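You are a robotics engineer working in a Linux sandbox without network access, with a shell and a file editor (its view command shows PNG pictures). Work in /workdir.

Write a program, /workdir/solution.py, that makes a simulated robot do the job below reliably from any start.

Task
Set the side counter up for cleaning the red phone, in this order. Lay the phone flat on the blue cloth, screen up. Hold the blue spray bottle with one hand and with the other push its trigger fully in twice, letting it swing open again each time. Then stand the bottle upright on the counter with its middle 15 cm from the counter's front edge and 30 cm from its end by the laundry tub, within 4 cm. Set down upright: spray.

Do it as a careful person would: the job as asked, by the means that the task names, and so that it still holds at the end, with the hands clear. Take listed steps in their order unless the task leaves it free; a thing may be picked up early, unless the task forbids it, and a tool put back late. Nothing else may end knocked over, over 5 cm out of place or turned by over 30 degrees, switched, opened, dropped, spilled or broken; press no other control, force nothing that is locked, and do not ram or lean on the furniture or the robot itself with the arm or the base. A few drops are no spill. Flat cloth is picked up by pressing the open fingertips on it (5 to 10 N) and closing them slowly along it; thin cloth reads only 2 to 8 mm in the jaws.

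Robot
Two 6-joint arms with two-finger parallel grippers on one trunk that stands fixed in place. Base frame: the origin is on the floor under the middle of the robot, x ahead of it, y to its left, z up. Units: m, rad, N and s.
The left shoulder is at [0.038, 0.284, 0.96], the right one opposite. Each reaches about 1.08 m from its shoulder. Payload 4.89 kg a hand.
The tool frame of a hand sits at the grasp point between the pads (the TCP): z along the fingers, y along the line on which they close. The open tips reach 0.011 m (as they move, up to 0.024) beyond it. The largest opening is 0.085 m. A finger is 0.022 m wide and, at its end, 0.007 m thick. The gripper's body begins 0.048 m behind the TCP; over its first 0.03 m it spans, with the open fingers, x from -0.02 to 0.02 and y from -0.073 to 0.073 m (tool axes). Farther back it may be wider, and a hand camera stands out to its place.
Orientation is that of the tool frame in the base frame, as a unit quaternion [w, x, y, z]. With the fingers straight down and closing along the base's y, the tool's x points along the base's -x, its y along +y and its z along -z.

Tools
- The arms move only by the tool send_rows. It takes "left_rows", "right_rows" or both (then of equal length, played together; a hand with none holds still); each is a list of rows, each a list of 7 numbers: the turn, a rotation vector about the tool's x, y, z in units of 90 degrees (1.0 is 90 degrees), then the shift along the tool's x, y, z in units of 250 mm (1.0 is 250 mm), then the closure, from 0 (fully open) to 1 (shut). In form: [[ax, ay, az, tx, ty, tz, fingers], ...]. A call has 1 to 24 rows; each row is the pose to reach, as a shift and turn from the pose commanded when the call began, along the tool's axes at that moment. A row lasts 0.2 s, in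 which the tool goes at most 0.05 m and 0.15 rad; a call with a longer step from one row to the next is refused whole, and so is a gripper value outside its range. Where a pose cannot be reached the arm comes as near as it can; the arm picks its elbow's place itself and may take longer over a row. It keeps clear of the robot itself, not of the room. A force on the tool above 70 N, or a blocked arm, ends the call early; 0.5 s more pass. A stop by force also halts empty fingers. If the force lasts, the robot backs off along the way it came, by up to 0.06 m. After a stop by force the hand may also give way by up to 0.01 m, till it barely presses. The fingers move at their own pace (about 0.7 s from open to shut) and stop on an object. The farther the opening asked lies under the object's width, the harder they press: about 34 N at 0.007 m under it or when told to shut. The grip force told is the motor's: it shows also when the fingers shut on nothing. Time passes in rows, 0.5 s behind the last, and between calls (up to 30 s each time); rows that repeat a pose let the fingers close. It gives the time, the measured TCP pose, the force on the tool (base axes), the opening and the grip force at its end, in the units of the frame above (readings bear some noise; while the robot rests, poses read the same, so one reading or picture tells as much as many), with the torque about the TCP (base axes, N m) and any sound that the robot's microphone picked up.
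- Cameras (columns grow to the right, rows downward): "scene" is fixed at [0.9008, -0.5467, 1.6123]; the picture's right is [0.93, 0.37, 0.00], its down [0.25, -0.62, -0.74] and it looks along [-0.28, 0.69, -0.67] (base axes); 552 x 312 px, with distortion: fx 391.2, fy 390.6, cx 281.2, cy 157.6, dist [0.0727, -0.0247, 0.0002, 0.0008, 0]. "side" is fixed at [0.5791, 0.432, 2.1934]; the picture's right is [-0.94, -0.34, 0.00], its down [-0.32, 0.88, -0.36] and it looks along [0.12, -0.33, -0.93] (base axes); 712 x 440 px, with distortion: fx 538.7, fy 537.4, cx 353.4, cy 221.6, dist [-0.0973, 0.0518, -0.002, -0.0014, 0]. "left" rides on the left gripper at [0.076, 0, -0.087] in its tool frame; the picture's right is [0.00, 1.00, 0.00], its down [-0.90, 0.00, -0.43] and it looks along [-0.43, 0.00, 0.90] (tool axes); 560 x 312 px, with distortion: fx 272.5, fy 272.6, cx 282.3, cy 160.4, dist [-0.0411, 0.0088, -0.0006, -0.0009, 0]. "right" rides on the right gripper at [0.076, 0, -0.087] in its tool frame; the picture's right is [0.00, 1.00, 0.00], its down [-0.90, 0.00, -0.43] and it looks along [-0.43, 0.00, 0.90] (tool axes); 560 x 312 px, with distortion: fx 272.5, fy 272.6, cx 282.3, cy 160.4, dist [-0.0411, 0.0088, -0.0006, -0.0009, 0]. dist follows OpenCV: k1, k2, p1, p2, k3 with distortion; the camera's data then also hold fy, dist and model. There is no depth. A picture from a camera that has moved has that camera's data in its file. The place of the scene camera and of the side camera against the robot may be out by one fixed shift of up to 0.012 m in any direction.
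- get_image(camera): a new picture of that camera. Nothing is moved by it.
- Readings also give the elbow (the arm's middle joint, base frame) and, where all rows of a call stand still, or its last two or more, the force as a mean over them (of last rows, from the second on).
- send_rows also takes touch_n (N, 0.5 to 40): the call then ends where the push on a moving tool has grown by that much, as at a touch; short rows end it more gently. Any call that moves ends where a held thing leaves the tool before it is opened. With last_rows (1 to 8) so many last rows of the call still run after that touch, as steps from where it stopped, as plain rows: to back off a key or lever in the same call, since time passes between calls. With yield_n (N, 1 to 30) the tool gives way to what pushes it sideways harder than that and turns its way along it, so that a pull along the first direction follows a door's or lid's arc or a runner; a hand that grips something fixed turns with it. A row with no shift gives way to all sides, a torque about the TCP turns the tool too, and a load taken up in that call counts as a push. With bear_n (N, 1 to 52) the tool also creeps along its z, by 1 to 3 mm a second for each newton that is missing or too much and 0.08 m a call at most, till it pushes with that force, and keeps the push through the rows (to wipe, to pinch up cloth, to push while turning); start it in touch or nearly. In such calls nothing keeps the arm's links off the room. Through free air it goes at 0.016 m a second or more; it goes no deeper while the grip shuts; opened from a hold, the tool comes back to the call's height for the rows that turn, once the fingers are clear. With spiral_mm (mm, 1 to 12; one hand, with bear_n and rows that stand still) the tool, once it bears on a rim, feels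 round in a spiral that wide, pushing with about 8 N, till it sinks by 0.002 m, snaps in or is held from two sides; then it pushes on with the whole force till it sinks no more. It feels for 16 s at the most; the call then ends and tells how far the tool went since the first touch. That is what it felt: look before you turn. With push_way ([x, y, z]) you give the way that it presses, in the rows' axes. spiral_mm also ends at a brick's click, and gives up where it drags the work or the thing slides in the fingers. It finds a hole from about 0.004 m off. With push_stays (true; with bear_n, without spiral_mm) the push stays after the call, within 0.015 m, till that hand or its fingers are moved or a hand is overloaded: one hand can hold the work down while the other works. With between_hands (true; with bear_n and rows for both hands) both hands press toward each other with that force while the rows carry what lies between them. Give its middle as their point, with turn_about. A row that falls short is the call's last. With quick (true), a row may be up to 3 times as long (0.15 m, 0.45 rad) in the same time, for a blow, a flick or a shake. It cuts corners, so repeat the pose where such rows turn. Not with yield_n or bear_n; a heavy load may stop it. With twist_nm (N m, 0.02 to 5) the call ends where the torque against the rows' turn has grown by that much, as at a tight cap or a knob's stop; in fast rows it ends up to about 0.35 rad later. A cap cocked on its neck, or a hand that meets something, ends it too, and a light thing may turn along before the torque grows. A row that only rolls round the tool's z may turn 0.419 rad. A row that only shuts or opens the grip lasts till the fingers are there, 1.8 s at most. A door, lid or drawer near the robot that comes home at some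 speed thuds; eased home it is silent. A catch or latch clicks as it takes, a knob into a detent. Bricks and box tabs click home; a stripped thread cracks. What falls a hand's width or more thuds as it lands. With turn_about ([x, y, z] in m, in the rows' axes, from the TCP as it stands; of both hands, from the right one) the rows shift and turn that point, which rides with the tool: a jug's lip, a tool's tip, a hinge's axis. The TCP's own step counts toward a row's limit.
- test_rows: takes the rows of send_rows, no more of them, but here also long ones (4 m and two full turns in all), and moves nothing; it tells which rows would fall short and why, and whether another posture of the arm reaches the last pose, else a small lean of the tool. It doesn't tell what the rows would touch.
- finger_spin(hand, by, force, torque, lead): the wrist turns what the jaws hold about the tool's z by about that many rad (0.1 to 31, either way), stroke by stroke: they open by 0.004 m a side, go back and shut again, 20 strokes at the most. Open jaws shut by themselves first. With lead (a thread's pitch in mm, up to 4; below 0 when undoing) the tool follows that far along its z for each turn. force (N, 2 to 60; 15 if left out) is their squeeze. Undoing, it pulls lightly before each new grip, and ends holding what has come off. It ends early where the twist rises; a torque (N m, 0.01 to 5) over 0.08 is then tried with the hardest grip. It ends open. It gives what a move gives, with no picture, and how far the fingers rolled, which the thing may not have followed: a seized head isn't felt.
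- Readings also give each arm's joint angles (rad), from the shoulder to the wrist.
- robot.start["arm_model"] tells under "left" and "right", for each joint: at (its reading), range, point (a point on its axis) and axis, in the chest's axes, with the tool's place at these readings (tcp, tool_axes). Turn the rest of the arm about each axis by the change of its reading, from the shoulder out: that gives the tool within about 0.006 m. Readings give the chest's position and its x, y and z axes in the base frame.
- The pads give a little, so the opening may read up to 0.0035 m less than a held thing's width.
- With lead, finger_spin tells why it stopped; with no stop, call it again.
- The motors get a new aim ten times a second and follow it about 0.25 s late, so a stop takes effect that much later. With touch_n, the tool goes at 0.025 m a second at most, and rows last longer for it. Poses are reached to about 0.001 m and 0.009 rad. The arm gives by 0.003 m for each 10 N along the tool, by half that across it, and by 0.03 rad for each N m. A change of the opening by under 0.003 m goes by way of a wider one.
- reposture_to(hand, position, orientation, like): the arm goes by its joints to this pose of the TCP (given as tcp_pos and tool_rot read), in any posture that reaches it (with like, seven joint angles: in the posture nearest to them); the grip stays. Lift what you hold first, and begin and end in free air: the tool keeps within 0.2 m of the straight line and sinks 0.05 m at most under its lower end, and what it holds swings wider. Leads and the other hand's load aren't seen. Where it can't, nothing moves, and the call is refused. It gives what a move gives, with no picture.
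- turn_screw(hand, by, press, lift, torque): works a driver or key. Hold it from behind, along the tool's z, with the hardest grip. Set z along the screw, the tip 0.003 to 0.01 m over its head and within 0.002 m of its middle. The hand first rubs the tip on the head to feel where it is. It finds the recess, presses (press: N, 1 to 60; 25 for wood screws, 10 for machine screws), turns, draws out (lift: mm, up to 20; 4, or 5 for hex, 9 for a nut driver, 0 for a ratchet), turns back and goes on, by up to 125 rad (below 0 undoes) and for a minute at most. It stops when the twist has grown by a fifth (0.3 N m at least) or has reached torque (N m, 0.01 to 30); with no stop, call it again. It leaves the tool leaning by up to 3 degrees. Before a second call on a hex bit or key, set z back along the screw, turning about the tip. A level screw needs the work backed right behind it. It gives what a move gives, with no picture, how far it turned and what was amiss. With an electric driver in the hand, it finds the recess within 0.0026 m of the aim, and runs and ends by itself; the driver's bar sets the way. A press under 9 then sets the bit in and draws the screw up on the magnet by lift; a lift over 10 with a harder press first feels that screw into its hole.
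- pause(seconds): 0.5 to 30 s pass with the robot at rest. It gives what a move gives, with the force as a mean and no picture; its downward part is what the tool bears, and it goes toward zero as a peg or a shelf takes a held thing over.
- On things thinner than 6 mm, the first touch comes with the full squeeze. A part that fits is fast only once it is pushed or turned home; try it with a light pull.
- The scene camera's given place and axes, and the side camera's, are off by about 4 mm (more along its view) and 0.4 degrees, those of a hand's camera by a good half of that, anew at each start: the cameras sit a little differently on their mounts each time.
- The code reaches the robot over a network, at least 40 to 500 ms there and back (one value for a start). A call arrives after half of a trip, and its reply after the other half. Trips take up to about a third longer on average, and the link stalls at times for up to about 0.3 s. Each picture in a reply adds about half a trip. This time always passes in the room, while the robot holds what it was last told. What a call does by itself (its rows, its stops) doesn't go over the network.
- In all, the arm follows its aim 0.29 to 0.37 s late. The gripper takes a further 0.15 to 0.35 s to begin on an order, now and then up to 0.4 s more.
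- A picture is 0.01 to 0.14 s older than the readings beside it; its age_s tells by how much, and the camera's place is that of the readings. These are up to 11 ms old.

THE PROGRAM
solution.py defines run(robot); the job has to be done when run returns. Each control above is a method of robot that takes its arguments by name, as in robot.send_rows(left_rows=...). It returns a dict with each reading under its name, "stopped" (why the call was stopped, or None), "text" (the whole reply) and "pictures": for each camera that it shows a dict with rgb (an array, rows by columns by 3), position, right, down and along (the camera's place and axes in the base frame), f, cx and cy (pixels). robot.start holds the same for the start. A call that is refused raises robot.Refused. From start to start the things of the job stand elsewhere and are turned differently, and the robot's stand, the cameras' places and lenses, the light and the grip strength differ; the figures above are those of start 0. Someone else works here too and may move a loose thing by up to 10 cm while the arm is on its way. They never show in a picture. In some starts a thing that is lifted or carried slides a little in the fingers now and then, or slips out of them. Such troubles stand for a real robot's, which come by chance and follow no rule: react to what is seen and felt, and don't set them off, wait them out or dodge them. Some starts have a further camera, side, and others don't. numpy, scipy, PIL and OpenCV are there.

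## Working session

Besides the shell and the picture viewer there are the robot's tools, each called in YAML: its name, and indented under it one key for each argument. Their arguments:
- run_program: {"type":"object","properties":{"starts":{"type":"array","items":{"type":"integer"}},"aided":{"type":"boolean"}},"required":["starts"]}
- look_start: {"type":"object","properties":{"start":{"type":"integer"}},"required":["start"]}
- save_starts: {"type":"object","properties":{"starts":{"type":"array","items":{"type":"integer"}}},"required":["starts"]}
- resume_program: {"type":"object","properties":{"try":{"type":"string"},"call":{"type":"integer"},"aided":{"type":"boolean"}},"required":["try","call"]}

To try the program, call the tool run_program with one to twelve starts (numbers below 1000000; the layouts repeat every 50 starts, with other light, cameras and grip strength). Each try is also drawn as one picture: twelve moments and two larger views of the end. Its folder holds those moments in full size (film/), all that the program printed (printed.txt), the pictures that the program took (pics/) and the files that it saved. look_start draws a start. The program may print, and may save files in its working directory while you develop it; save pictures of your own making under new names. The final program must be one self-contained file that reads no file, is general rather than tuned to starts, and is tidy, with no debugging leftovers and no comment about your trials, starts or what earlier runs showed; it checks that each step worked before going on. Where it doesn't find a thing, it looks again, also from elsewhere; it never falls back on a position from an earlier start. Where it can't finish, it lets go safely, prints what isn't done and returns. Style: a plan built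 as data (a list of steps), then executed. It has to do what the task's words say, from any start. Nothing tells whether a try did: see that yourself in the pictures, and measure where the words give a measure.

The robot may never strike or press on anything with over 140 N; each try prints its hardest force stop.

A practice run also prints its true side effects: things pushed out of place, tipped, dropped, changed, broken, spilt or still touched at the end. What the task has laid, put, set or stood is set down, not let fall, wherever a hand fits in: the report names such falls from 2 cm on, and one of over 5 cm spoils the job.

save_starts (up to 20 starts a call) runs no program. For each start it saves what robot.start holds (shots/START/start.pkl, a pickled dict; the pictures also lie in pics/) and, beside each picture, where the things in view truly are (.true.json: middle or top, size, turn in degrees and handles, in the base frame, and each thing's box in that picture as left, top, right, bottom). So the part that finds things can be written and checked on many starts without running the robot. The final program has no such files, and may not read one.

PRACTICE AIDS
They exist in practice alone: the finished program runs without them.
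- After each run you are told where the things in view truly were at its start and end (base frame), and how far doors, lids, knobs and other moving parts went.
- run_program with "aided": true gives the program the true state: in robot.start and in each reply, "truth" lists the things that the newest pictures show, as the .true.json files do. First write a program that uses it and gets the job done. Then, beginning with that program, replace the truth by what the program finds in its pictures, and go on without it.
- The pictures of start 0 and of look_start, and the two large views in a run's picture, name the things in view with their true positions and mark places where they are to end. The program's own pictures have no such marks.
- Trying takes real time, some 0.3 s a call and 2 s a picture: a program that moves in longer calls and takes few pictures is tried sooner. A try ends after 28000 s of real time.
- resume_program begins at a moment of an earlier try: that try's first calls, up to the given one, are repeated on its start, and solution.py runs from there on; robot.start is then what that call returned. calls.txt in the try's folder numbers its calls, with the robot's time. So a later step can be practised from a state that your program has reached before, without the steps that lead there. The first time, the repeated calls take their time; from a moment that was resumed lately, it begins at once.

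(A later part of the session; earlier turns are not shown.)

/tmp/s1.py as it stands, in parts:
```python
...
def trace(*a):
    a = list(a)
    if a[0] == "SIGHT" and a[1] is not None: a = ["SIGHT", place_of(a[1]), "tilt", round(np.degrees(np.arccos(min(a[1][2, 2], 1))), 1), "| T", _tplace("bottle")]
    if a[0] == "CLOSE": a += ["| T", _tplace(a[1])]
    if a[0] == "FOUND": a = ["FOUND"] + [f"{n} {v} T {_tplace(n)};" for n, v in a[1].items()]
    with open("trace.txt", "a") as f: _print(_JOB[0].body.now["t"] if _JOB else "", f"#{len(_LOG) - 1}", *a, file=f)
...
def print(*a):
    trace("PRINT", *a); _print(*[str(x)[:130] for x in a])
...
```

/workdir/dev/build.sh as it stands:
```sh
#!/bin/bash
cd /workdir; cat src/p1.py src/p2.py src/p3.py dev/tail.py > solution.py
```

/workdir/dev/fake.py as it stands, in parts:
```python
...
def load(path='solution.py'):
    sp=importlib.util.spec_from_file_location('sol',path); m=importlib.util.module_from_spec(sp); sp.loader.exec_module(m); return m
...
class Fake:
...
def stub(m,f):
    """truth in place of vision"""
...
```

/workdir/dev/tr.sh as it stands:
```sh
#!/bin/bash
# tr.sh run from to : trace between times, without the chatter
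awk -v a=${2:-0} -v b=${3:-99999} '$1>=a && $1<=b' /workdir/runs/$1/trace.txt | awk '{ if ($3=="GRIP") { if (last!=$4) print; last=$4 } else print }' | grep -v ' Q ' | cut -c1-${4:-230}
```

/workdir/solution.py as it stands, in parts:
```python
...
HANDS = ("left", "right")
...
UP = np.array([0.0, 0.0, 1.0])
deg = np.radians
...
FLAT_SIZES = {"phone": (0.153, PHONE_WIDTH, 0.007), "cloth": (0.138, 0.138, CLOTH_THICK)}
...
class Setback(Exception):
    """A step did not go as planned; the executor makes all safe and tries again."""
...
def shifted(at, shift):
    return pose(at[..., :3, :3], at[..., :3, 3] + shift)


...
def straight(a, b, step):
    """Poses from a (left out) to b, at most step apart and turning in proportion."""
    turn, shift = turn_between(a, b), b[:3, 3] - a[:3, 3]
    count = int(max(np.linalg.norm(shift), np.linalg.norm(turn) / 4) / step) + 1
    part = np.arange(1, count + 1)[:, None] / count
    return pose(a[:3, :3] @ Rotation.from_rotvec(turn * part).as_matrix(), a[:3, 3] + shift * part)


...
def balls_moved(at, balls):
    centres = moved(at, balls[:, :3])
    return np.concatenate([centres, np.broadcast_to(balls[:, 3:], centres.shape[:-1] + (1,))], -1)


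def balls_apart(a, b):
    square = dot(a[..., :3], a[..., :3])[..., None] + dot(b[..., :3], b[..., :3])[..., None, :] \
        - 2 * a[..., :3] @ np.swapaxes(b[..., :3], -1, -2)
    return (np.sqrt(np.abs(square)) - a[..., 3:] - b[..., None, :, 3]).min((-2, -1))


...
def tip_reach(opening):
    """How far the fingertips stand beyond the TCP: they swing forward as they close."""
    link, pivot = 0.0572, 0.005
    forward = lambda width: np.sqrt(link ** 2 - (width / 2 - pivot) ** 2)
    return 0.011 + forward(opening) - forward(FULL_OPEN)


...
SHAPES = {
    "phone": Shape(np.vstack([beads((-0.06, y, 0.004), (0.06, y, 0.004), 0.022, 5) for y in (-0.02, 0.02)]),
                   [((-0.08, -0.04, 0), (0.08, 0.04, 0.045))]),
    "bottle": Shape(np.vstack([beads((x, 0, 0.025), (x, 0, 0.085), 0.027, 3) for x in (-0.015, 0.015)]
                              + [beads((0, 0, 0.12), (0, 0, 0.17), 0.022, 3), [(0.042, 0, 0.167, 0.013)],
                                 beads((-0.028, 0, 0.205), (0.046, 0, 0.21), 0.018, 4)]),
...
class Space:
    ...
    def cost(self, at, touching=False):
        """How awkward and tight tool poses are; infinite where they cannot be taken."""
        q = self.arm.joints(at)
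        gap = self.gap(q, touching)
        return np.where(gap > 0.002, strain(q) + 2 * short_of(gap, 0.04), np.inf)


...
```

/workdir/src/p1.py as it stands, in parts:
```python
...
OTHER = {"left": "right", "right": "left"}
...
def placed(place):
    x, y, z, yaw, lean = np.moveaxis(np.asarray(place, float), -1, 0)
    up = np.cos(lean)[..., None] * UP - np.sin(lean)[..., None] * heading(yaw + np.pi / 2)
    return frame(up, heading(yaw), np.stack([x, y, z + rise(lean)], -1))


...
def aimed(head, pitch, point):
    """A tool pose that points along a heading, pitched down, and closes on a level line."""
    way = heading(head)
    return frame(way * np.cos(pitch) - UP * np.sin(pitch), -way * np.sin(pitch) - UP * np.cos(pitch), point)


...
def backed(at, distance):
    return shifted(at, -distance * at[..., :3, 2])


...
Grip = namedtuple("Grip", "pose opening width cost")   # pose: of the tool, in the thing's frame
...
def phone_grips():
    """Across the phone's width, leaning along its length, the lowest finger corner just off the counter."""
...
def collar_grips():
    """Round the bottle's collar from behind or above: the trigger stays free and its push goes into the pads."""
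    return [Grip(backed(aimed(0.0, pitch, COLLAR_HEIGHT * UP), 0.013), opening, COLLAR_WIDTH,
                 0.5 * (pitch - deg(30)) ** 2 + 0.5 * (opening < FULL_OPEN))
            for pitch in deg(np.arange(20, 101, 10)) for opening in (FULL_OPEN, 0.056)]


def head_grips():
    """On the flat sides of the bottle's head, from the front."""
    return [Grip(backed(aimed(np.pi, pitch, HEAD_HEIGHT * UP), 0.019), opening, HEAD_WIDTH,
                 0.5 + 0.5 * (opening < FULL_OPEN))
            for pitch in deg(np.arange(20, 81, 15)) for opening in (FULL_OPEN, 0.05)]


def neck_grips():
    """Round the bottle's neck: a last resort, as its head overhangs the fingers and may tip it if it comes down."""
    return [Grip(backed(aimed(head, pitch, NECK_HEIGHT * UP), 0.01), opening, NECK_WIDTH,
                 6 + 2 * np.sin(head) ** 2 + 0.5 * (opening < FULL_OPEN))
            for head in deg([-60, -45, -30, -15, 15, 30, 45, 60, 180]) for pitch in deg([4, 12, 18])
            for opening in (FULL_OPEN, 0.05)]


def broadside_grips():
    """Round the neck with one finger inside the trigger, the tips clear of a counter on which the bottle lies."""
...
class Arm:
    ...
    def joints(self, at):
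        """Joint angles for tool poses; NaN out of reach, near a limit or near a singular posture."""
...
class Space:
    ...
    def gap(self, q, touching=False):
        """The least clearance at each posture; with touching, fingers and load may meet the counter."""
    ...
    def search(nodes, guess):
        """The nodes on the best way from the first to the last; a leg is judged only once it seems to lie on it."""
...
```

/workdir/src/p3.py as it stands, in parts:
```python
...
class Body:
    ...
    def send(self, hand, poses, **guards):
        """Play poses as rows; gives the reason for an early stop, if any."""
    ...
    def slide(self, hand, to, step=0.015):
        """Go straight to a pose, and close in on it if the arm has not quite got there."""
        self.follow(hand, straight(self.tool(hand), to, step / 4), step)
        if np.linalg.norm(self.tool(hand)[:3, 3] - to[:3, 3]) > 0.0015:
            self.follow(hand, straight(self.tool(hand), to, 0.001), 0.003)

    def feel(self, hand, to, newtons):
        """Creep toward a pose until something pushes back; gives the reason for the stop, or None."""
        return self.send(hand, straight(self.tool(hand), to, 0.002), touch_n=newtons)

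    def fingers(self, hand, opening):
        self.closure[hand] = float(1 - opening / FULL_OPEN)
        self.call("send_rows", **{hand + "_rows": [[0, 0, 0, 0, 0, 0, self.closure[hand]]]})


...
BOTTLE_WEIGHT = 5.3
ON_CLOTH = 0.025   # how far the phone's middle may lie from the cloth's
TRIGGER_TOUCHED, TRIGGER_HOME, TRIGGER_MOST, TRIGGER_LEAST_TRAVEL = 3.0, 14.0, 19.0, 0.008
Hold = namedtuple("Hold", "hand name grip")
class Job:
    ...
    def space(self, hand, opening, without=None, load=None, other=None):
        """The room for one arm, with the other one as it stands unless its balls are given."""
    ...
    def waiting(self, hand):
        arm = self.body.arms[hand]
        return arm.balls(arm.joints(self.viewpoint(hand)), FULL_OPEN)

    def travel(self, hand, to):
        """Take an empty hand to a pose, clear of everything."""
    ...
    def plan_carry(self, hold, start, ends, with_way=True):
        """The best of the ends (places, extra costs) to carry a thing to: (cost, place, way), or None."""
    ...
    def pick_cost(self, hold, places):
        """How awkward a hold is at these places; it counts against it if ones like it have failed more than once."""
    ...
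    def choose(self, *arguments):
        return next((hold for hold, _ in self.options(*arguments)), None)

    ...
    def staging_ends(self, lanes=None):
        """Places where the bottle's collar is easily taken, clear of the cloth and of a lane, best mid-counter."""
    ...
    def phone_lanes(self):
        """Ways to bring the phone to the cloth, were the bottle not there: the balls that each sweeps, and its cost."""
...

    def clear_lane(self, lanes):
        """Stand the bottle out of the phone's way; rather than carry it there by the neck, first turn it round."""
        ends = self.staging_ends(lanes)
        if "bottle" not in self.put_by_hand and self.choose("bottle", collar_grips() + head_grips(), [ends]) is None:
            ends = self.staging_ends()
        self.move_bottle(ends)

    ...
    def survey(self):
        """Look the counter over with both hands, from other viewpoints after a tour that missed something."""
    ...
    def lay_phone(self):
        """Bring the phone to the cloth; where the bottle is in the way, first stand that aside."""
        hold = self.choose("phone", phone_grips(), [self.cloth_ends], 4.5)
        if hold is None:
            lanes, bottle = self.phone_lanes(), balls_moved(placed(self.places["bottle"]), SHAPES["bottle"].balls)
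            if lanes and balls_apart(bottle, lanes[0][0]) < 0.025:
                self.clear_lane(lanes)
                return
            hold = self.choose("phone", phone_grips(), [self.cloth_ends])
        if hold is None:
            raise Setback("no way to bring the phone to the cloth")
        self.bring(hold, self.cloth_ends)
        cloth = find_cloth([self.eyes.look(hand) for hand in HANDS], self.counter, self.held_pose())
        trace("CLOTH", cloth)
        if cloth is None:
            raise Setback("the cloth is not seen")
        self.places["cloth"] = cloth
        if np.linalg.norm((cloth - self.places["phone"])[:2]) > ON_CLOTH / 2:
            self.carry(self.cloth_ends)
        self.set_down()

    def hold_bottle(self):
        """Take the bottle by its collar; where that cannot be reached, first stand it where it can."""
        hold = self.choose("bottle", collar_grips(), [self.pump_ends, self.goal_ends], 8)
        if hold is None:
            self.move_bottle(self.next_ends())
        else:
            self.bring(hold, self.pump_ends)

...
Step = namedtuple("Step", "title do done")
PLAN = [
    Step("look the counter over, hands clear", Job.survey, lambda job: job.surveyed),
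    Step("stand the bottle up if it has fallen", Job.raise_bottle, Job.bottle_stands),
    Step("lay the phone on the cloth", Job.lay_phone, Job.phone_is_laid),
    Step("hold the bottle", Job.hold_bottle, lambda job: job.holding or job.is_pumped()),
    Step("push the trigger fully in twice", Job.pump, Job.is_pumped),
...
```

```bash
cd /workdir && export OMP_NUM_THREADS=1 OPENBLAS_NUM_THREADS=1 && cat > /tmp/t.py <<'E'
import sys; sys.path.insert(0,'dev')
import fake, numpy as np
m=fake.load()
for n,seed in ((19,None),(1,528),(5,None)):
    f=fake.Fake(m,n,seed); fake.stub(m,f); j=m.Job(f); j.survey()
    if n!=1: j.places['phone'][:2]=j.places['cloth'][:2]
    print(n, j.places['bottle'])
    ends=j.staging_ends()
    for hand in m.HANDS:
        for name,gs in (('head',[m.Grip(m.backed(m.aimed(np.pi,p,m.HEAD_HEIGHT*m.UP),0.019),o,0.024,0.5) for p in np.radians([0,5,10,20,35,50,65,80,95,110]) for o in (0.05,)]),('collar',m.collar_grips()[1::2])):
            out=[]
            for g in gs:
                h=m.Hold(hand,'bottle',g); c=float(j.pick_cost(h,j.places['bottle'])); at=m.placed(j.places['bottle'])@g.pose
                q=j.body.arms[hand].joints(at); sp=j.space(hand,g.opening,'bottle',other=j.waiting(m.OTHER[hand]))
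                p=j.plan_carry(h,j.places['bottle'],ends) if np.isfinite(c) else None
                out.append(f"{c:.1f}/{float(sp.gap(q,True))*100:.0f}/{p[0] if p else np.inf:.1f}")
            print(' ',hand,name,' '.join(out))
E
python /tmp/t.py
```

```text
19 [ 0.898  0.208  0.896 -1.902  0.   ]
  left head inf/-100/inf inf/-100/inf inf/-100/inf inf/4/inf inf/-100/inf inf/-100/inf inf/-100/inf inf/-100/inf inf/-100/inf inf/-100/inf
  left collar inf/-100/inf inf/-100/inf inf/-100/inf inf/-100/inf inf/-100/inf inf/-100/inf inf/-100/inf inf/-100/inf inf/-100/inf
  right head inf/-100/inf inf/-100/inf inf/-100/inf inf/8/inf inf/-100/inf inf/-100/inf inf/-100/inf inf/-100/inf inf/-100/inf inf/-100/inf
  right collar inf/-100/inf inf/-100/inf inf/-100/inf inf/-100/inf inf/-100/inf inf/-100/inf inf/-100/inf inf/-100/inf inf/-100/inf
1 [0.76  0.051 0.896 2.251 0.   ]
  left head inf/-1/inf inf/-0/inf 2.0/1/1.3 0.5/4/1.1 0.5/10/0.6 0.5/16/0.6 0.5/17/0.6 0.7/17/0.8 inf/17/inf inf/-100/inf
  left collar inf/-100/inf inf/-100/inf inf/-100/inf inf/-100/inf inf/-100/inf inf/-100/inf inf/-100/inf inf/14/inf 1.3/14/0.7
  right head inf/-100/inf inf/-100/inf inf/-100/inf inf/4/inf inf/9/inf inf/15/inf inf/-100/inf inf/-100/inf inf/-100/inf inf/-100/inf
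  right collar inf/-100/inf inf/-100/inf inf/-100/inf inf/-100/inf inf/-100/inf inf/-100/inf inf/-100/inf inf/-100/inf inf/14/inf
5 [ 0.99   0.021  0.896 -1.571  0.   ]
  left head inf/-100/inf inf/-100/inf inf/-100/inf inf/-100/inf inf/-100/inf inf/-100/inf inf/-100/inf inf/-100/inf inf/-100/inf inf/-100/inf
  left collar inf/-100/inf inf/-100/inf inf/-100/inf inf/-100/inf inf/-100/inf inf/-100/inf inf/-100/inf inf/-100/inf inf/-100/inf
  right head inf/-100/inf inf/-100/inf inf/-100/inf inf/-100/inf inf/-100/inf inf/-100/inf inf/-100/inf inf/-100/inf inf/-100/inf inf/-100/inf
  right collar inf/-100/inf inf/-100/inf inf/-100/inf inf/-100/inf inf/-100/inf inf/-100/inf inf/-100/inf inf/-100/inf inf/-100/inf
```

```bash
cd /workdir && export OMP_NUM_THREADS=1 OPENBLAS_NUM_THREADS=1 && python - <<'E'
def sub(path, old, new):
    s = open(path).read(); assert s.count(old) == 1, (path, old, s.count(old)); open(path, "w").write(s.replace(old, new))
sub("src/p3.py", '''        """Stand the bottle out of the phone's way; rather than carry it there by the neck, first turn it round."""
        ends = self.staging_ends(lanes)
        if "bottle" not in self.put_by_hand and self.choose("bottle", collar_grips() + head_grips(), [ends]) is None:
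            ends = self.staging_ends()
''', '''        """Stand the bottle out of the phone's way; where that is awkward as it stands, first turn it round."""
        ends, grips = self.staging_ends(lanes), collar_grips() + head_grips()
        if "bottle" not in self.put_by_hand and self.choose("bottle", grips, [ends], AWKWARD) is None:
            ends = self.staging_ends()
''')
sub("src/p3.py", "[self.cloth_ends], 4.5)", "[self.cloth_ends], AWKWARD)")
sub("src/p3.py", "[self.pump_ends, self.goal_ends], 8)", "[self.pump_ends, self.goal_ends], 2 * AWKWARD)")
sub("src/p3.py", "ON_CLOTH = 0.025   # how far", "AWKWARD = 4.5      # the cost of a carry from which on the bottle is rather rearranged first\nON_CLOTH = 0.025   # how far")
E
dev/build.sh; python dev/fake.py real 28 29 2>&1 | sed -e 's/ph \[[^]]*\] //' | cut -c1-220; timeout 560 python dev/fake.py rand 0 56 2>&1 | sed -e 's/Not done.*//' > /tmp/rand.txt; wc -l /tmp/rand.txt; grep -E "bottle28|\['|\[\"" /tmp/rand.txt | cut -c1-260
```

```text
1 528 43s bo [0.76 0.05 2.25 0.  ] l:bottle24 p50 h180 >0.75,0.06 r:bottle33 p40 h-0 >0.94,-0.07 l:phone73 p72 h-0  r:bottle33 p40 h0 >0.75,0.21 | pl0.69 bl1.05 pl0.69 br2.2 pl0.69 br0.5 
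Still running in the background as job /tmp/bash_jobs.1000/5da613c882b4 (pid 5900).
```

```bash
cat /tmp/bash_jobs.1000/5da613c882b4/stdout | tail -n +2
```

```text
42 /tmp/rand.txt
6 6 11s ph [ 0.64  0.27 -2.84] bo [ 0.93  0.2  -1.84  0.  ] r:phone73 p66 h180  l:bottle28 p35 h90 >0.82,0.13 l:bottle33 p50 h0 >0.75,0.21 | pr1.19 bl10.62 bl0.23 
5 25 56s ph [0.95 0.21 1.68] bo [0.68 0.   2.62 0.  ]  |  ['lay the phone on the cloth: no way to bring the phone to the cloth', '
```

```bash
cd /workdir && python - <<'E'
import glob,re,numpy as np
for f in sorted(glob.glob('runs/0*/trace.txt')):
    last=None; held=False
    for l in open(f):
        if ' LOAD ' in l or ' GRIP ' in l: last=None
        m=re.search(r'CLOSE (phone|bottle) .*\| T \[([^\]]*)\]',l)
        if m:
            p=np.array(m.group(2).split(),float)
            if last is not None and last[0]==m.group(1) and np.linalg.norm(p[:2]-last[1][:2])>0.015: print(f[5:-10], l.split()[0], m.group(1), last[1][[0,1,3]], '->', p[[0,1,3]], np.round(np.linalg.norm(p[:2]-last[1][:2]),3))
            last=(m.group(1),p)
E
cat > /tmp/t.py <<'E'
import sys; sys.path.insert(0,'dev')
import fake, numpy as np
m=fake.load()
f=fake.Fake(m,0,None); fake.stub(m,f); j=m.Job(f); j.survey(); j.places.pop('bottle')
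for y in (-0.05,0.05,0.15,0.25):
    row=[]
    for yaw in (90,75,60,45,20,0,-20,-45,-60,-75):
        xs=np.arange(0.85,1.0,0.005); P=np.array([[x,y,0.896,np.radians(yaw),0] for x in xs])
        c=np.min([j.pick_cost(m.Hold(h,'phone',g),P) for h in m.HANDS for g in m.phone_grips()],0)
        row.append(f"{yaw}:{xs[np.isfinite(c)].max() if np.isfinite(c).any() else 0:.3f}")
    print(y,' '.join(row))
E
OMP_NUM_THREADS=1 python /tmp/t.py
```

```text
006_start1 25.1 phone [0.67   0.166  1.6057] -> [0.676  0.255  1.5359] 0.089
007_start2 68.5 phone [ 0.723  0.13  -1.501] -> [ 0.79   0.088 -1.501] 0.079
007_start7 24.0 phone [0.663 0.203 2.81 ] -> [0.728  0.261  2.8449] 0.087
012_start60 26.0 phone [ 0.873  0.187 -0.908] -> [ 0.931  0.228 -0.716] 0.071
014_start52 28.4 phone [ 0.722  0.13  -1.484] -> [ 0.709  0.194 -1.466] 0.065
015_start62 29.7 phone [ 0.72   0.112 -1.257] -> [ 0.656  0.151 -1.361] 0.075
-0.05 90:0.910 75:0.940 60:0.960 45:0.970 20:0.985 0:1.000 -20:0.985 -45:0.970 -60:0.960 -75:0.950
0.05 90:0.935 75:0.950 60:0.960 45:0.970 20:0.985 0:1.000 -20:0.985 -45:0.970 -60:0.960 -75:0.950
0.15 90:0.940 75:0.915 60:0.950 45:0.970 20:0.985 0:0.995 -20:0.985 -45:0.965 -60:0.955 -75:0.950
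0.25 90:0.930 75:0.930 60:0.960 45:0.970 20:0.985 0:0.975 -20:0.985 -45:0.965 -60:0.955 -75:0.945
```

```bash
cd /workdir && export OMP_NUM_THREADS=1 OPENBLAS_NUM_THREADS=1 && python - <<'E'
def sub(path, old, new):
    s = open(path).read(); assert s.count(old) == 1, (path, old, s.count(old)); open(path, "w").write(s.replace(old, new))
sub("src/p3.py", '''    def clear_lane(self, lanes):''', '''    def draw_phone(self, shift):
        """Slide the phone along the counter with shut fingertips on its middle."""
        body, top = self.body, self.places["phone"][:3] + FLAT_SIZES["phone"][2] * UP
        touches = np.array([backed(aimed(head, pitch, top + 0.011 * np.cos(pitch) * UP), tip_reach(0))
                            for head, pitch in product(deg(np.arange(-90, 91, 30)), deg([50, 60, 70, 80]))])
        spaces = [self.space(hand, 0.0, "phone", other=self.waiting(OTHER[hand])) for hand in HANDS]
        costs = np.array([sum(space.cost(at, True) for at in (backed(touches, 0.1), touches, shifted(touches, shift)))
                          for space in spaces])
        if not np.isfinite(costs).any():
            raise Setback("no way to reach the phone")
        side, index = np.unravel_index(costs.argmin(), costs.shape)
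        hand, touch = HANDS[side], touches[index]
        trace("DRAW", hand, index, costs.min())
        self.surveyed = False
        body.fingers(hand, 0)
        self.travel(hand, backed(touch, 0.1))
        try:
            body.slide(hand, shifted(touch, 0.015 * UP))
            if not body.feel(hand, shifted(touch, -0.015 * UP), 3):
                raise Setback("the phone was not felt")
            tool = body.tool(hand)
            body.send(hand, straight(tool, shifted(tool, shift), 0.004), bear_n=6, push_way=(-tool[2, :3]).tolist())
            trace("DRAWN", body.now["stopped"], body.now[hand + "_wrist_force"], tool[:3, 3], body.tool(hand)[:3, 3])
        finally:
            body.slide(hand, backed(body.tool(hand), 0.1))

    def clear_lane(self, lanes):''')
sub("src/p3.py", '''        """Bring the phone to the cloth; where the bottle is in the way, first stand that aside."""
        hold = self.choose("phone", phone_grips(), [self.cloth_ends], AWKWARD)
        if hold is None:
            lanes, bottle = self.phone_lanes(), balls_moved(placed(self.places["bottle"]), SHAPES["bottle"].balls)
            if lanes and balls_apart(bottle, lanes[0][0]) < 0.025:
                self.clear_lane(lanes)
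                return
''', '''        """Bring the phone to the cloth; first draw it out if no grip fits, or stand the bottle out of its way."""
        hold = self.choose("phone", phone_grips(), [self.cloth_ends], AWKWARD)
        if hold is None:
            lanes, bottle = self.phone_lanes(), balls_moved(placed(self.places["bottle"]), SHAPES["bottle"].balls)
            if not lanes:
                self.draw_phone(-0.07 * self.counter[:3, 0])
                return
            if balls_apart(bottle, lanes[0][0]) < 0.025:
                self.clear_lane(lanes)
                return
''')
E
cat > dev/shove.py <<'E'

# ---- development only: slide the phone up to the cabinet first
_shoved = []
def _shove(job):
    _shoved.append(1)
    job.draw_phone(np.array([0.965 - job.places["phone"][0], 0, 0]))
PLAN.insert(2, Step("SHOVE", _shove, lambda job: bool(_shoved)))
E
dev/build.sh; cat dev/shove.py >> solution.py
```

```text
(no output)
```

run_program:
  starts: [69,100]
  aided: true

```text
start 69: the program ran to its end; ended at 475 s after 254 calls; force stops 0; side effects: screen spray tipped; picture: runs/021_start69/film.png
truly, at the start (base frame, m): red phone middle [0.909, -0.024, 0.9], turned -163.0 degrees; screen cloth middle [0.722, -0.216, 0.897]; alcohol spray middle [0.895, 0.199, 1.008], turned 71.0 degrees; alcohol spray trigger middle [0.885, 0.17, 1.076], turned to -0.0 degrees (shut 0.0, open 20.0); side counter top [0.78, 0.08, 0.896], turned 0.0 degrees; measuring jug middle [0.805, 0.37, 0.968], turned 90.0 degrees; antistatic brush middle [0.7, -0.47, 0.903], turned 20.0 degrees; supply cupboard drawer middle [0.826, 0.202, 0.78], slid to 0.0 (shut 0.0, open 0.475)
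truly, at the end (base frame, m): red phone middle [0.723, -0.215, 0.901], turned -159.0 degrees; screen cloth middle [0.722, -0.216, 0.896]; alcohol spray middle [0.926, 0.408, 0.918], turned -24.0 degrees; alcohol spray trigger middle [0.926, 0.482, 0.911], turned to -0.0 degrees (shut 0.0, open 20.0); side counter top [0.78, 0.08, 0.896], turned 0.0 degrees
truly, parts that move: alcohol spray trigger turns from 0 (shut) to 20 (open) degrees: -0 at the start, -0 to -0 on the way, -0 at the end; supply cupboard drawer slides from 0 (shut) to 475 (open) mm: 0 at the start, 0 to 0 on the way, 0 at the end; third right parts cabinet drawer slides from 0 (shut) to 125 (open) mm: 0 at the start, 0 to 0 on the way, 0 at the end; second right parts cabinet drawer slides from 0 (shut) to 125 (open) mm: 0 at the start, 0 to 0 on the way, 0 at the end; bottom right parts cabinet drawer slides from 0 (shut) to 125 (open) mm: 0 at the start, 0 to 0 on the way, 0 at the end; third third parts cabinet drawer slides from 0 (shut) to 125 (open) mm: 0 at the start, 0 to 0 on the way, 0 at the end; second third parts cabinet drawer slides from 0 (shut) to 125 (open) mm: 0 at the start, 0 to 0 on the way, 0 at the end; bottom third parts cabinet drawer slides from 0 (shut) to 125 (open) mm: 0 at the start, 0 to 0 on the way, 0 at the end
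hold the bottle: the bottle is not properly between the fingers
look the counter over, hands clear: not seen: bottle
look the counter over, hands clear: not seen: bottle
look the counter over, hands clear: not seen: bottle
look the counter over, hands clear: not seen: bottle
look the counter over, hands clear: not seen: bottle
look the counter over, hands clear: not seen: bottle
look the counter over, hands clear: not seen: bottle
look the counter over, hands clear: not seen: bottle
look the counter over, hands clear: not seen: bottle
look the counter over, hands clear: not seen: bottle
look the counter over, hands clear: not seen: bottle
look the counter over, hands clear: not seen: bottle
look the counter over, hands clear: not seen: bottle
Not done: hold the bottle; push the trigger fully in twice; stand the bottle in its place

start 100: the program ran to its end; ended at 442 s after 239 calls; force stops 0; side effects: none; picture: runs/021_start100/film.png
truly, at the start (base frame, m): red phone middle [0.929, 0.218, 0.9], turned -160.0 degrees; screen cloth middle [0.722, -0.166, 0.897]; alcohol spray middle [0.743, -0.049, 1.008], turned -160.0 degrees; alcohol spray trigger middle [0.772, -0.039, 1.076], turned to -0.0 degrees (shut 0.0, open 20.0); side counter top [0.78, 0.13, 0.896], turned 0.0 degrees
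truly, at the end (base frame, m): red phone middle [0.718, -0.161, 0.901], turned -159.0 degrees; screen cloth middle [0.722, -0.166, 0.896]; alcohol spray middle [0.753, 0.209, 1.008], turned -121.0 degrees; alcohol spray trigger middle [0.769, 0.235, 1.076], turned to -0.0 degrees (shut 0.0, open 20.0); side counter top [0.78, 0.13, 0.896], turned 0.0 degrees
truly, parts that move: alcohol spray trigger turns from 0 (shut) to 20 (open) degrees: -0 at the start, -0 to 20 on the way, -0 at the end; third left parts cabinet drawer slides from 0 (shut) to 125 (open) mm: 0 at the start, 0 to 0 on the way, 0 at the end; second left parts cabinet drawer slides from 0 (shut) to 125 (open) mm: 0 at the start, 0 to 0 on the way, 0 at the end; third second parts cabinet drawer slides from 0 (shut) to 125 (open) mm: 0 at the start, 0 to 0 on the way, 0 at the end; second second parts cabinet drawer slides from 0 (shut) to 125 (open) mm: 0 at the start, 0 to 0 on the way, 0 at the end; bottom left parts cabinet drawer slides from 0 (shut) to 125 (open) mm: 0 at the start, 0 to 0 on the way, 0 at the end; top left parts cabinet drawer slides from 0 (shut) to 125 (open) mm: 0 at the start, 0 to 0 on the way, 0 at the end; bottom second parts cabinet drawer slides from 0 (shut) to 125 (open) mm: 0 at the start, 0 to 0 on the way, 0 at the end
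The job is done.
```

```bash
cd /workdir && bash dev/tr.sh 021_start69 0 200 200 | grep -v -E "^[0-9.]+ #[0-9]+ (CHOSE phone|STEP look)" | head -50; echo; grep -E "DRAW|FOUND|CHOSE b" runs/021_start100/trace.txt | cut -c1-250 | head -12
```

```text
0.0 #-1 STEP look the counter over, hands clear
14.6 #5 FOUND bottle [ 0.898  0.207  0.898 -1.898  0.   ] T [ 0.898  0.208  0.896 -1.902  0.   ]; phone [ 0.906 -0.023  0.896 -1.283  0.   ] T [ 0.909 -0.024  0.896 -1.274  0.   ]; cloth [ 0.721 -0.21
14.6 #5 STEP SHOVE
14.6 #5 DRAW right 16 0.10475504210462297
41.6 #5 DRAWN None [-1.6, -0.4, 6.1] [ 0.893 -0.031  0.929] [ 0.95  -0.03   0.929]
63.2 #9 FOUND bottle [ 0.897  0.207  0.898 -1.912  0.   ] T [ 0.898  0.208  0.896 -1.902  0.   ]; phone [ 0.96  -0.025  0.896 -1.309  0.   ] T [ 0.963 -0.026  0.896 -1.309  0.   ]; cloth [ 0.721 -0.21
63.2 #9 STEP lay the phone on the cloth
63.2 #9 DRAW right 17 0.0712713823908639
86.4 #9 DRAWN None [3.4, 0.0, 5.8] [ 0.95  -0.031  0.93 ] [ 0.88  -0.031  0.93 ]
107.3 #13 FOUND bottle [ 0.898  0.207  0.897 -1.897  0.   ] T [ 0.898  0.208  0.896 -1.902  0.   ]; phone [ 0.891 -0.024  0.896 -1.23   0.   ] T [ 0.893 -0.024  0.896 -1.222  0.   ]; cloth [ 0.721 -0.
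107.3 #13 STEP lay the phone on the cloth
120.2 #14 CLOSE phone [ 0.894 -0.023  0.896 -1.23   0.   ] | T [ 0.893 -0.024  0.896 -1.222  0.   ]
122.3 #15 CLOSE phone [ 0.895 -0.024  0.896 -1.23   0.   ] | T [ 0.893 -0.024  0.896 -1.222  0.   ]
124.4 #16 CLOSE phone [ 0.895 -0.024  0.896 -1.23   0.   ] | T [ 0.893 -0.024  0.896 -1.222  0.   ]
129.1 #16 TOUCH 0.8958925809786803
130.4 #17 CLOSE phone [ 0.895 -0.024  0.896 -1.23   0.   ] | T [ 0.893 -0.024  0.896 -1.222  0.   ]
135.1 #17 GRIP 0.0727
141.0 #17 LOAD 1.9
153.3 #17 GRIP 0.0724
156.3 #17 GRIP 0.072
158.1 #17 LOAD 1.7
158.1 #19 CLOTH [ 0.721 -0.218  0.896 -1.466  0.   ]
164.3 #19 DOWN True 0.006155038265730606 stopped in row 16 (left hand): the force on the tool changed by as much as was asked; the commanded pose now lies on the row's line, as far along as the tool g
184.3 #23 FOUND bottle [ 0.898  0.207  0.898 -1.877  0.   ] T [ 0.898  0.208  0.896 -1.902  0.   ]; phone [ 0.723 -0.213  0.896 -1.204  0.   ] T [ 0.723 -0.215  0.897 -1.204  0.   ]; cloth [ 0.721 -0.
184.3 #23 STEP hold the bottle
184.3 #23 CHOSE bottle right 8.24

13.0 #5 FOUND bottle [ 0.732 -0.051  0.899  0.346  0.   ] T [ 0.734 -0.052  0.896  0.349  0.   ]; phone [ 0.923  0.217  0.899 -1.204  0.   ] T [ 0.929  0.218  0.896 -1.222  0.   ]; cloth [ 0.719 -0.165  0.899 -1.466  0.   ] T [ 0.722 -0.166  0.897];
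13.0 #5 DRAW left 10 0.36611091831397047
40.6 #5 DRAWN None [-1.5, 0.0, 4.5] [0.915 0.219 0.93 ] [0.957 0.22  0.93 ]
59.2 #9 FOUND bottle [ 0.732 -0.052  0.9    0.356  0.   ] T [ 0.734 -0.052  0.896  0.349  0.   ]; phone [ 0.965  0.216  0.899 -1.217  0.   ] T [ 0.97   0.218  0.896 -1.239  0.   ]; cloth [ 0.719 -0.165  0.899 -1.466  0.   ] T [ 0.722 -0.166  0.897];
59.2 #9 DRAW left 10 0.38379363255007615
83.2 #9 DRAWN None [2.7, -1.2, 6.1] [0.959 0.22  0.93 ] [0.89 0.22 0.93]
102.0 #13 FOUND bottle [ 0.732 -0.051  0.9    0.354  0.   ] T [ 0.734 -0.052  0.896  0.349  0.   ]; phone [ 0.894  0.217  0.899 -1.191  0.   ] T [ 0.9    0.219  0.896 -1.187  0.   ]; cloth [ 0.719 -0.164  0.899 -1.466  0.   ] T [ 0.722 -0.166  0.897]
102.0 #13 CHOSE bottle right 2.08
102.0 #13 CHOSE bottle right 2.08
190.1 #24 FOUND bottle [ 0.938 -0.071  0.899  1.024  0.   ] T [ 0.94  -0.072  0.896  1.03   0.   ]; phone [ 0.895  0.217  0.899 -1.204  0.   ] T [ 0.9    0.219  0.896 -1.187  0.   ]; cloth [ 0.719 -0.164  0.899 -1.466  0.   ] T [ 0.722 -0.166  0.897]
271.1 #34 FOUND bottle [ 0.938 -0.072  0.898  1.023  0.   ] T [ 0.94  -0.072  0.896  1.03   0.   ]; phone [ 0.718 -0.158  0.896 -1.204  0.   ] T [ 0.718 -0.161  0.897 -1.204  0.   ]; cloth [ 0.721 -0.166  0.896 -1.466  0.   ] T [ 0.722 -0.166  0.896]
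271.1 #34 CHOSE bottle right 0.43
```

View /workdir/runs/021_start69/film.png

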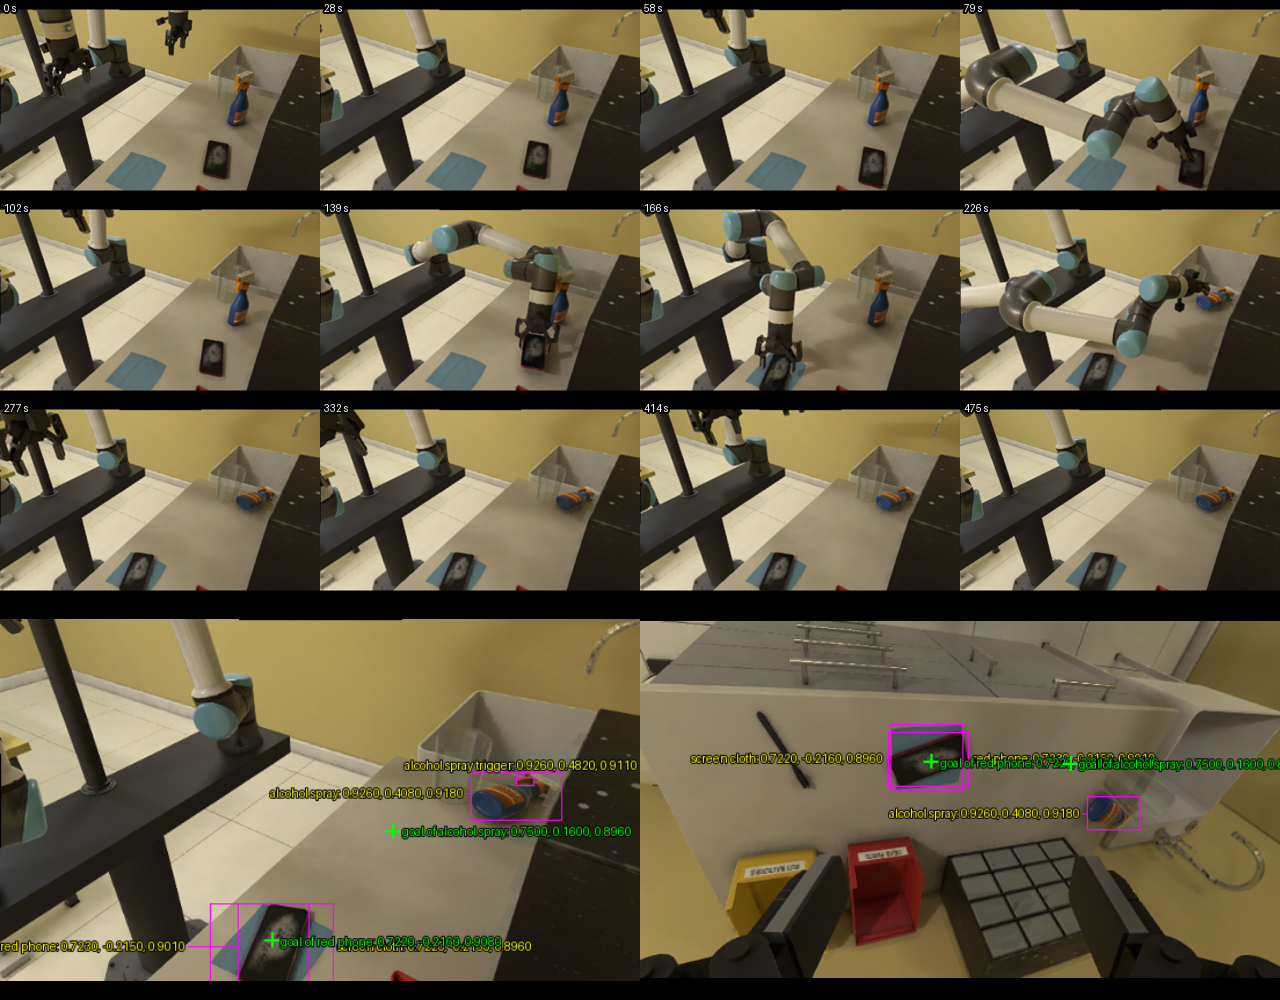

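```bash
cd /workdir && bash dev/tr.sh 021_start69 185 260 200; grep -n -A14 -E " 21[0-9]\.[0-9] s" runs/021_start69/calls.txt | head -24 | cut -c1-60 | tr '\n' ';'; cat dev/lm.py | head -20
```

```text
201.9 #24 CLOSE bottle [ 0.899  0.209  0.895 -1.876  0.   ] | T [ 0.898  0.208  0.896 -1.902  0.   ]
204.2 #25 CLOSE bottle [ 0.899  0.209  0.896 -1.891  0.   ] | T [ 0.898  0.208  0.896 -1.902  0.   ]
207.0 #26 CLOSE bottle [ 0.899  0.208  0.896 -1.891  0.   ] | T [ 0.898  0.208  0.896 -1.902  0.   ]
209.5 #27 CLOSE bottle [ 0.899  0.208  0.896 -1.889  0.   ] | T [ 0.898  0.208  0.896 -1.902  0.   ]
212.5 #28 CLOSE bottle [ 0.899  0.207  0.896 -1.89   0.   ] | T [ 0.898  0.208  0.896 -1.902  0.   ]
219.6 #28 GRIP 0.0294
225.5 #28 LOAD -0.2
225.5 #28 GRIP 0.0
225.5 #28 PRINT hold the bottle: the bottle is not properly between the fingers
232.7 #30 FOUND bottle None T [0.888 0.302 0.898 2.716 1.66 ]; phone [ 0.722 -0.21   0.896 -1.204  0.   ] T [ 0.723 -0.215  0.897 -1.204  0.   ]; cloth [ 0.722 -0.215  0.896 -1.518  0.   ] T [ 0.722 -
232.7 #30 STEP look the counter over, hands clear
252.0 #34 FOUND bottle None T [0.888 0.302 0.898 2.716 1.66 ]; phone [ 0.723 -0.213  0.896 -1.204  0.   ] T [ 0.723 -0.215  0.897 -1.204  0.   ]; cloth [ 0.721 -0.216  0.896 -1.466  0.   ] T [ 0.722 -
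252.0 #34 PRINT look the counter over, hands clear: not seen: bottle
252.0 #34 STEP look the counter over, hands clear
90:90 212.5 s send_rows;91:91 212.7 s get_image;92:92 215.9 s send_rows;93:93 217.7 s pause;94:94 219.6 s send_rows;95-95 223.8 s send_rows;96-96 225.5 s pause;97-97 227.8 s pause;98-98 229.9 s send_rows;99-99 232.7 s send_rows;100-100 233.0 s get_image;101-101 233.3 s get_image;102-102 241.5 s send_rows;103-103 243.8 s send_rows;104-104 244.1 s get_image;105-105 246.7 s send_rows;106-106 246.9 s get_image;107-107 249.3 s send_rows;108-108 249.6 s get_image;"""montage from logs: lm.py out.png cols run:idx,idx ..."""
import pickle,sys,numpy as np,cv2,glob
ims=[]
for a in sys.argv[3:]:
    r,ix=a.split(':'); L=pickle.load(open(glob.glob(f'runs/*{r}/log.pkl')[-1],'rb'))
    for i in ix.split(','):
        e=L[int(i)]; im=e['pic']['rgb'][...,::-1].copy()
        if im.shape[1]!=560: im=cv2.resize(im,(560,int(im.shape[0]*560/im.shape[1])))
        cv2.putText(im,f"{r} {i} {e['cam']} {e['tag']}",(5,16),0,0.5,(0,0,255),1); ims.append(im)
h=max(i.shape[0] for i in ims); w=560; c=int(sys.argv[2]); r=(len(ims)+c-1)//c
M=np.zeros((r*h,c*w,3),np.uint8)
for k,i in enumerate(ims): M[k//c*h:k//c*h+i.shape[0],k%c*w:k%c*w+i.shape[1]]=i
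cv2.imwrite(sys.argv[1],M)
```

```bash
cd /workdir && export OMP_NUM_THREADS=1 OPENBLAS_NUM_THREADS=1 && dev/build.sh && cat > /tmp/t.py <<'E'
import sys; sys.path.insert(0,'dev')
import fake, numpy as np
m=fake.load(); deg=np.radians; G=m.Grip
r=np.random.default_rng(0)
sets={
 'collar+head':m.collar_grips()+m.head_grips(),
 'head p10':[G(m.backed(m.aimed(np.pi,deg(10),m.HEAD_HEIGHT*m.UP),0.019),o,0.024,0) for o in (0.05,)],
 'head skew15':[G(m.backed(m.aimed(np.pi+deg(s),deg(p),m.HEAD_HEIGHT*m.UP),0.019),0.06,0.024,0) for s in (-15,15) for p in (20,35,50)],
 'head skew30':[G(m.backed(m.aimed(np.pi+deg(s),deg(p),m.HEAD_HEIGHT*m.UP),0.019),0.07,0.024,0) for s in (-30,-15,15,30) for p in (20,35,50)],
 'body':[G(m.backed(m.aimed(h,deg(p),0.075*m.UP),0.005),0.075,0.049,0) for h in (0,np.pi) for p in (15,25,35)],
 'body skew20':[G(m.backed(m.aimed(h+deg(s),deg(p),0.075*m.UP),0.005),0.08,0.055,0) for h in (0,np.pi) for s in (-20,0,20) for p in (15,25,35)],
 'neck':m.neck_grips(),'broad':m.broadside_grips()}
for n in (0,1,2):
    f=fake.Fake(m,n,None); fake.stub(m,f); j=m.Job(f); j.survey(); j.places['phone'][:2]=j.places['cloth'][:2]
    P=np.c_[r.uniform(0.66,0.95,600),r.uniform(-0.05,0.26,600)+f.dy,np.full(600,0.896),r.uniform(-np.pi,np.pi,600),np.zeros(600)]
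    ok={k:np.min([j.pick_cost(m.Hold(h,'bottle',g),P)-g.cost for h in m.HANDS for g in gs],0)<5 for k,gs in sets.items()}
    bad=~ok['collar+head']
    print(f.dy.__round__(2), 'need other', bad.sum(), {k:int((bad&~v).sum()) for k,v in ok.items()}, 'x', np.percentile(P[bad,0],[0,25,50]).round(2))
E
python /tmp/t.py
```

```text
0.0 need other 8 {'collar+head': 8, 'head p10': 8, 'head skew15': 3, 'head skew30': 0, 'body': 7, 'body skew20': 0, 'neck': 4, 'broad': 0} x [0.88 0.9  0.91]
0.0 need other 9 {'collar+head': 9, 'head p10': 9, 'head skew15': 1, 'head skew30': 0, 'body': 8, 'body skew20': 2, 'neck': 4, 'broad': 0} x [0.86 0.87 0.9 ]
0.05 need other 10 {'collar+head': 10, 'head p10': 10, 'head skew15': 3, 'head skew30': 1, 'body': 9, 'body skew20': 0, 'neck': 2, 'broad': 0} x [0.86 0.9  0.92]
```

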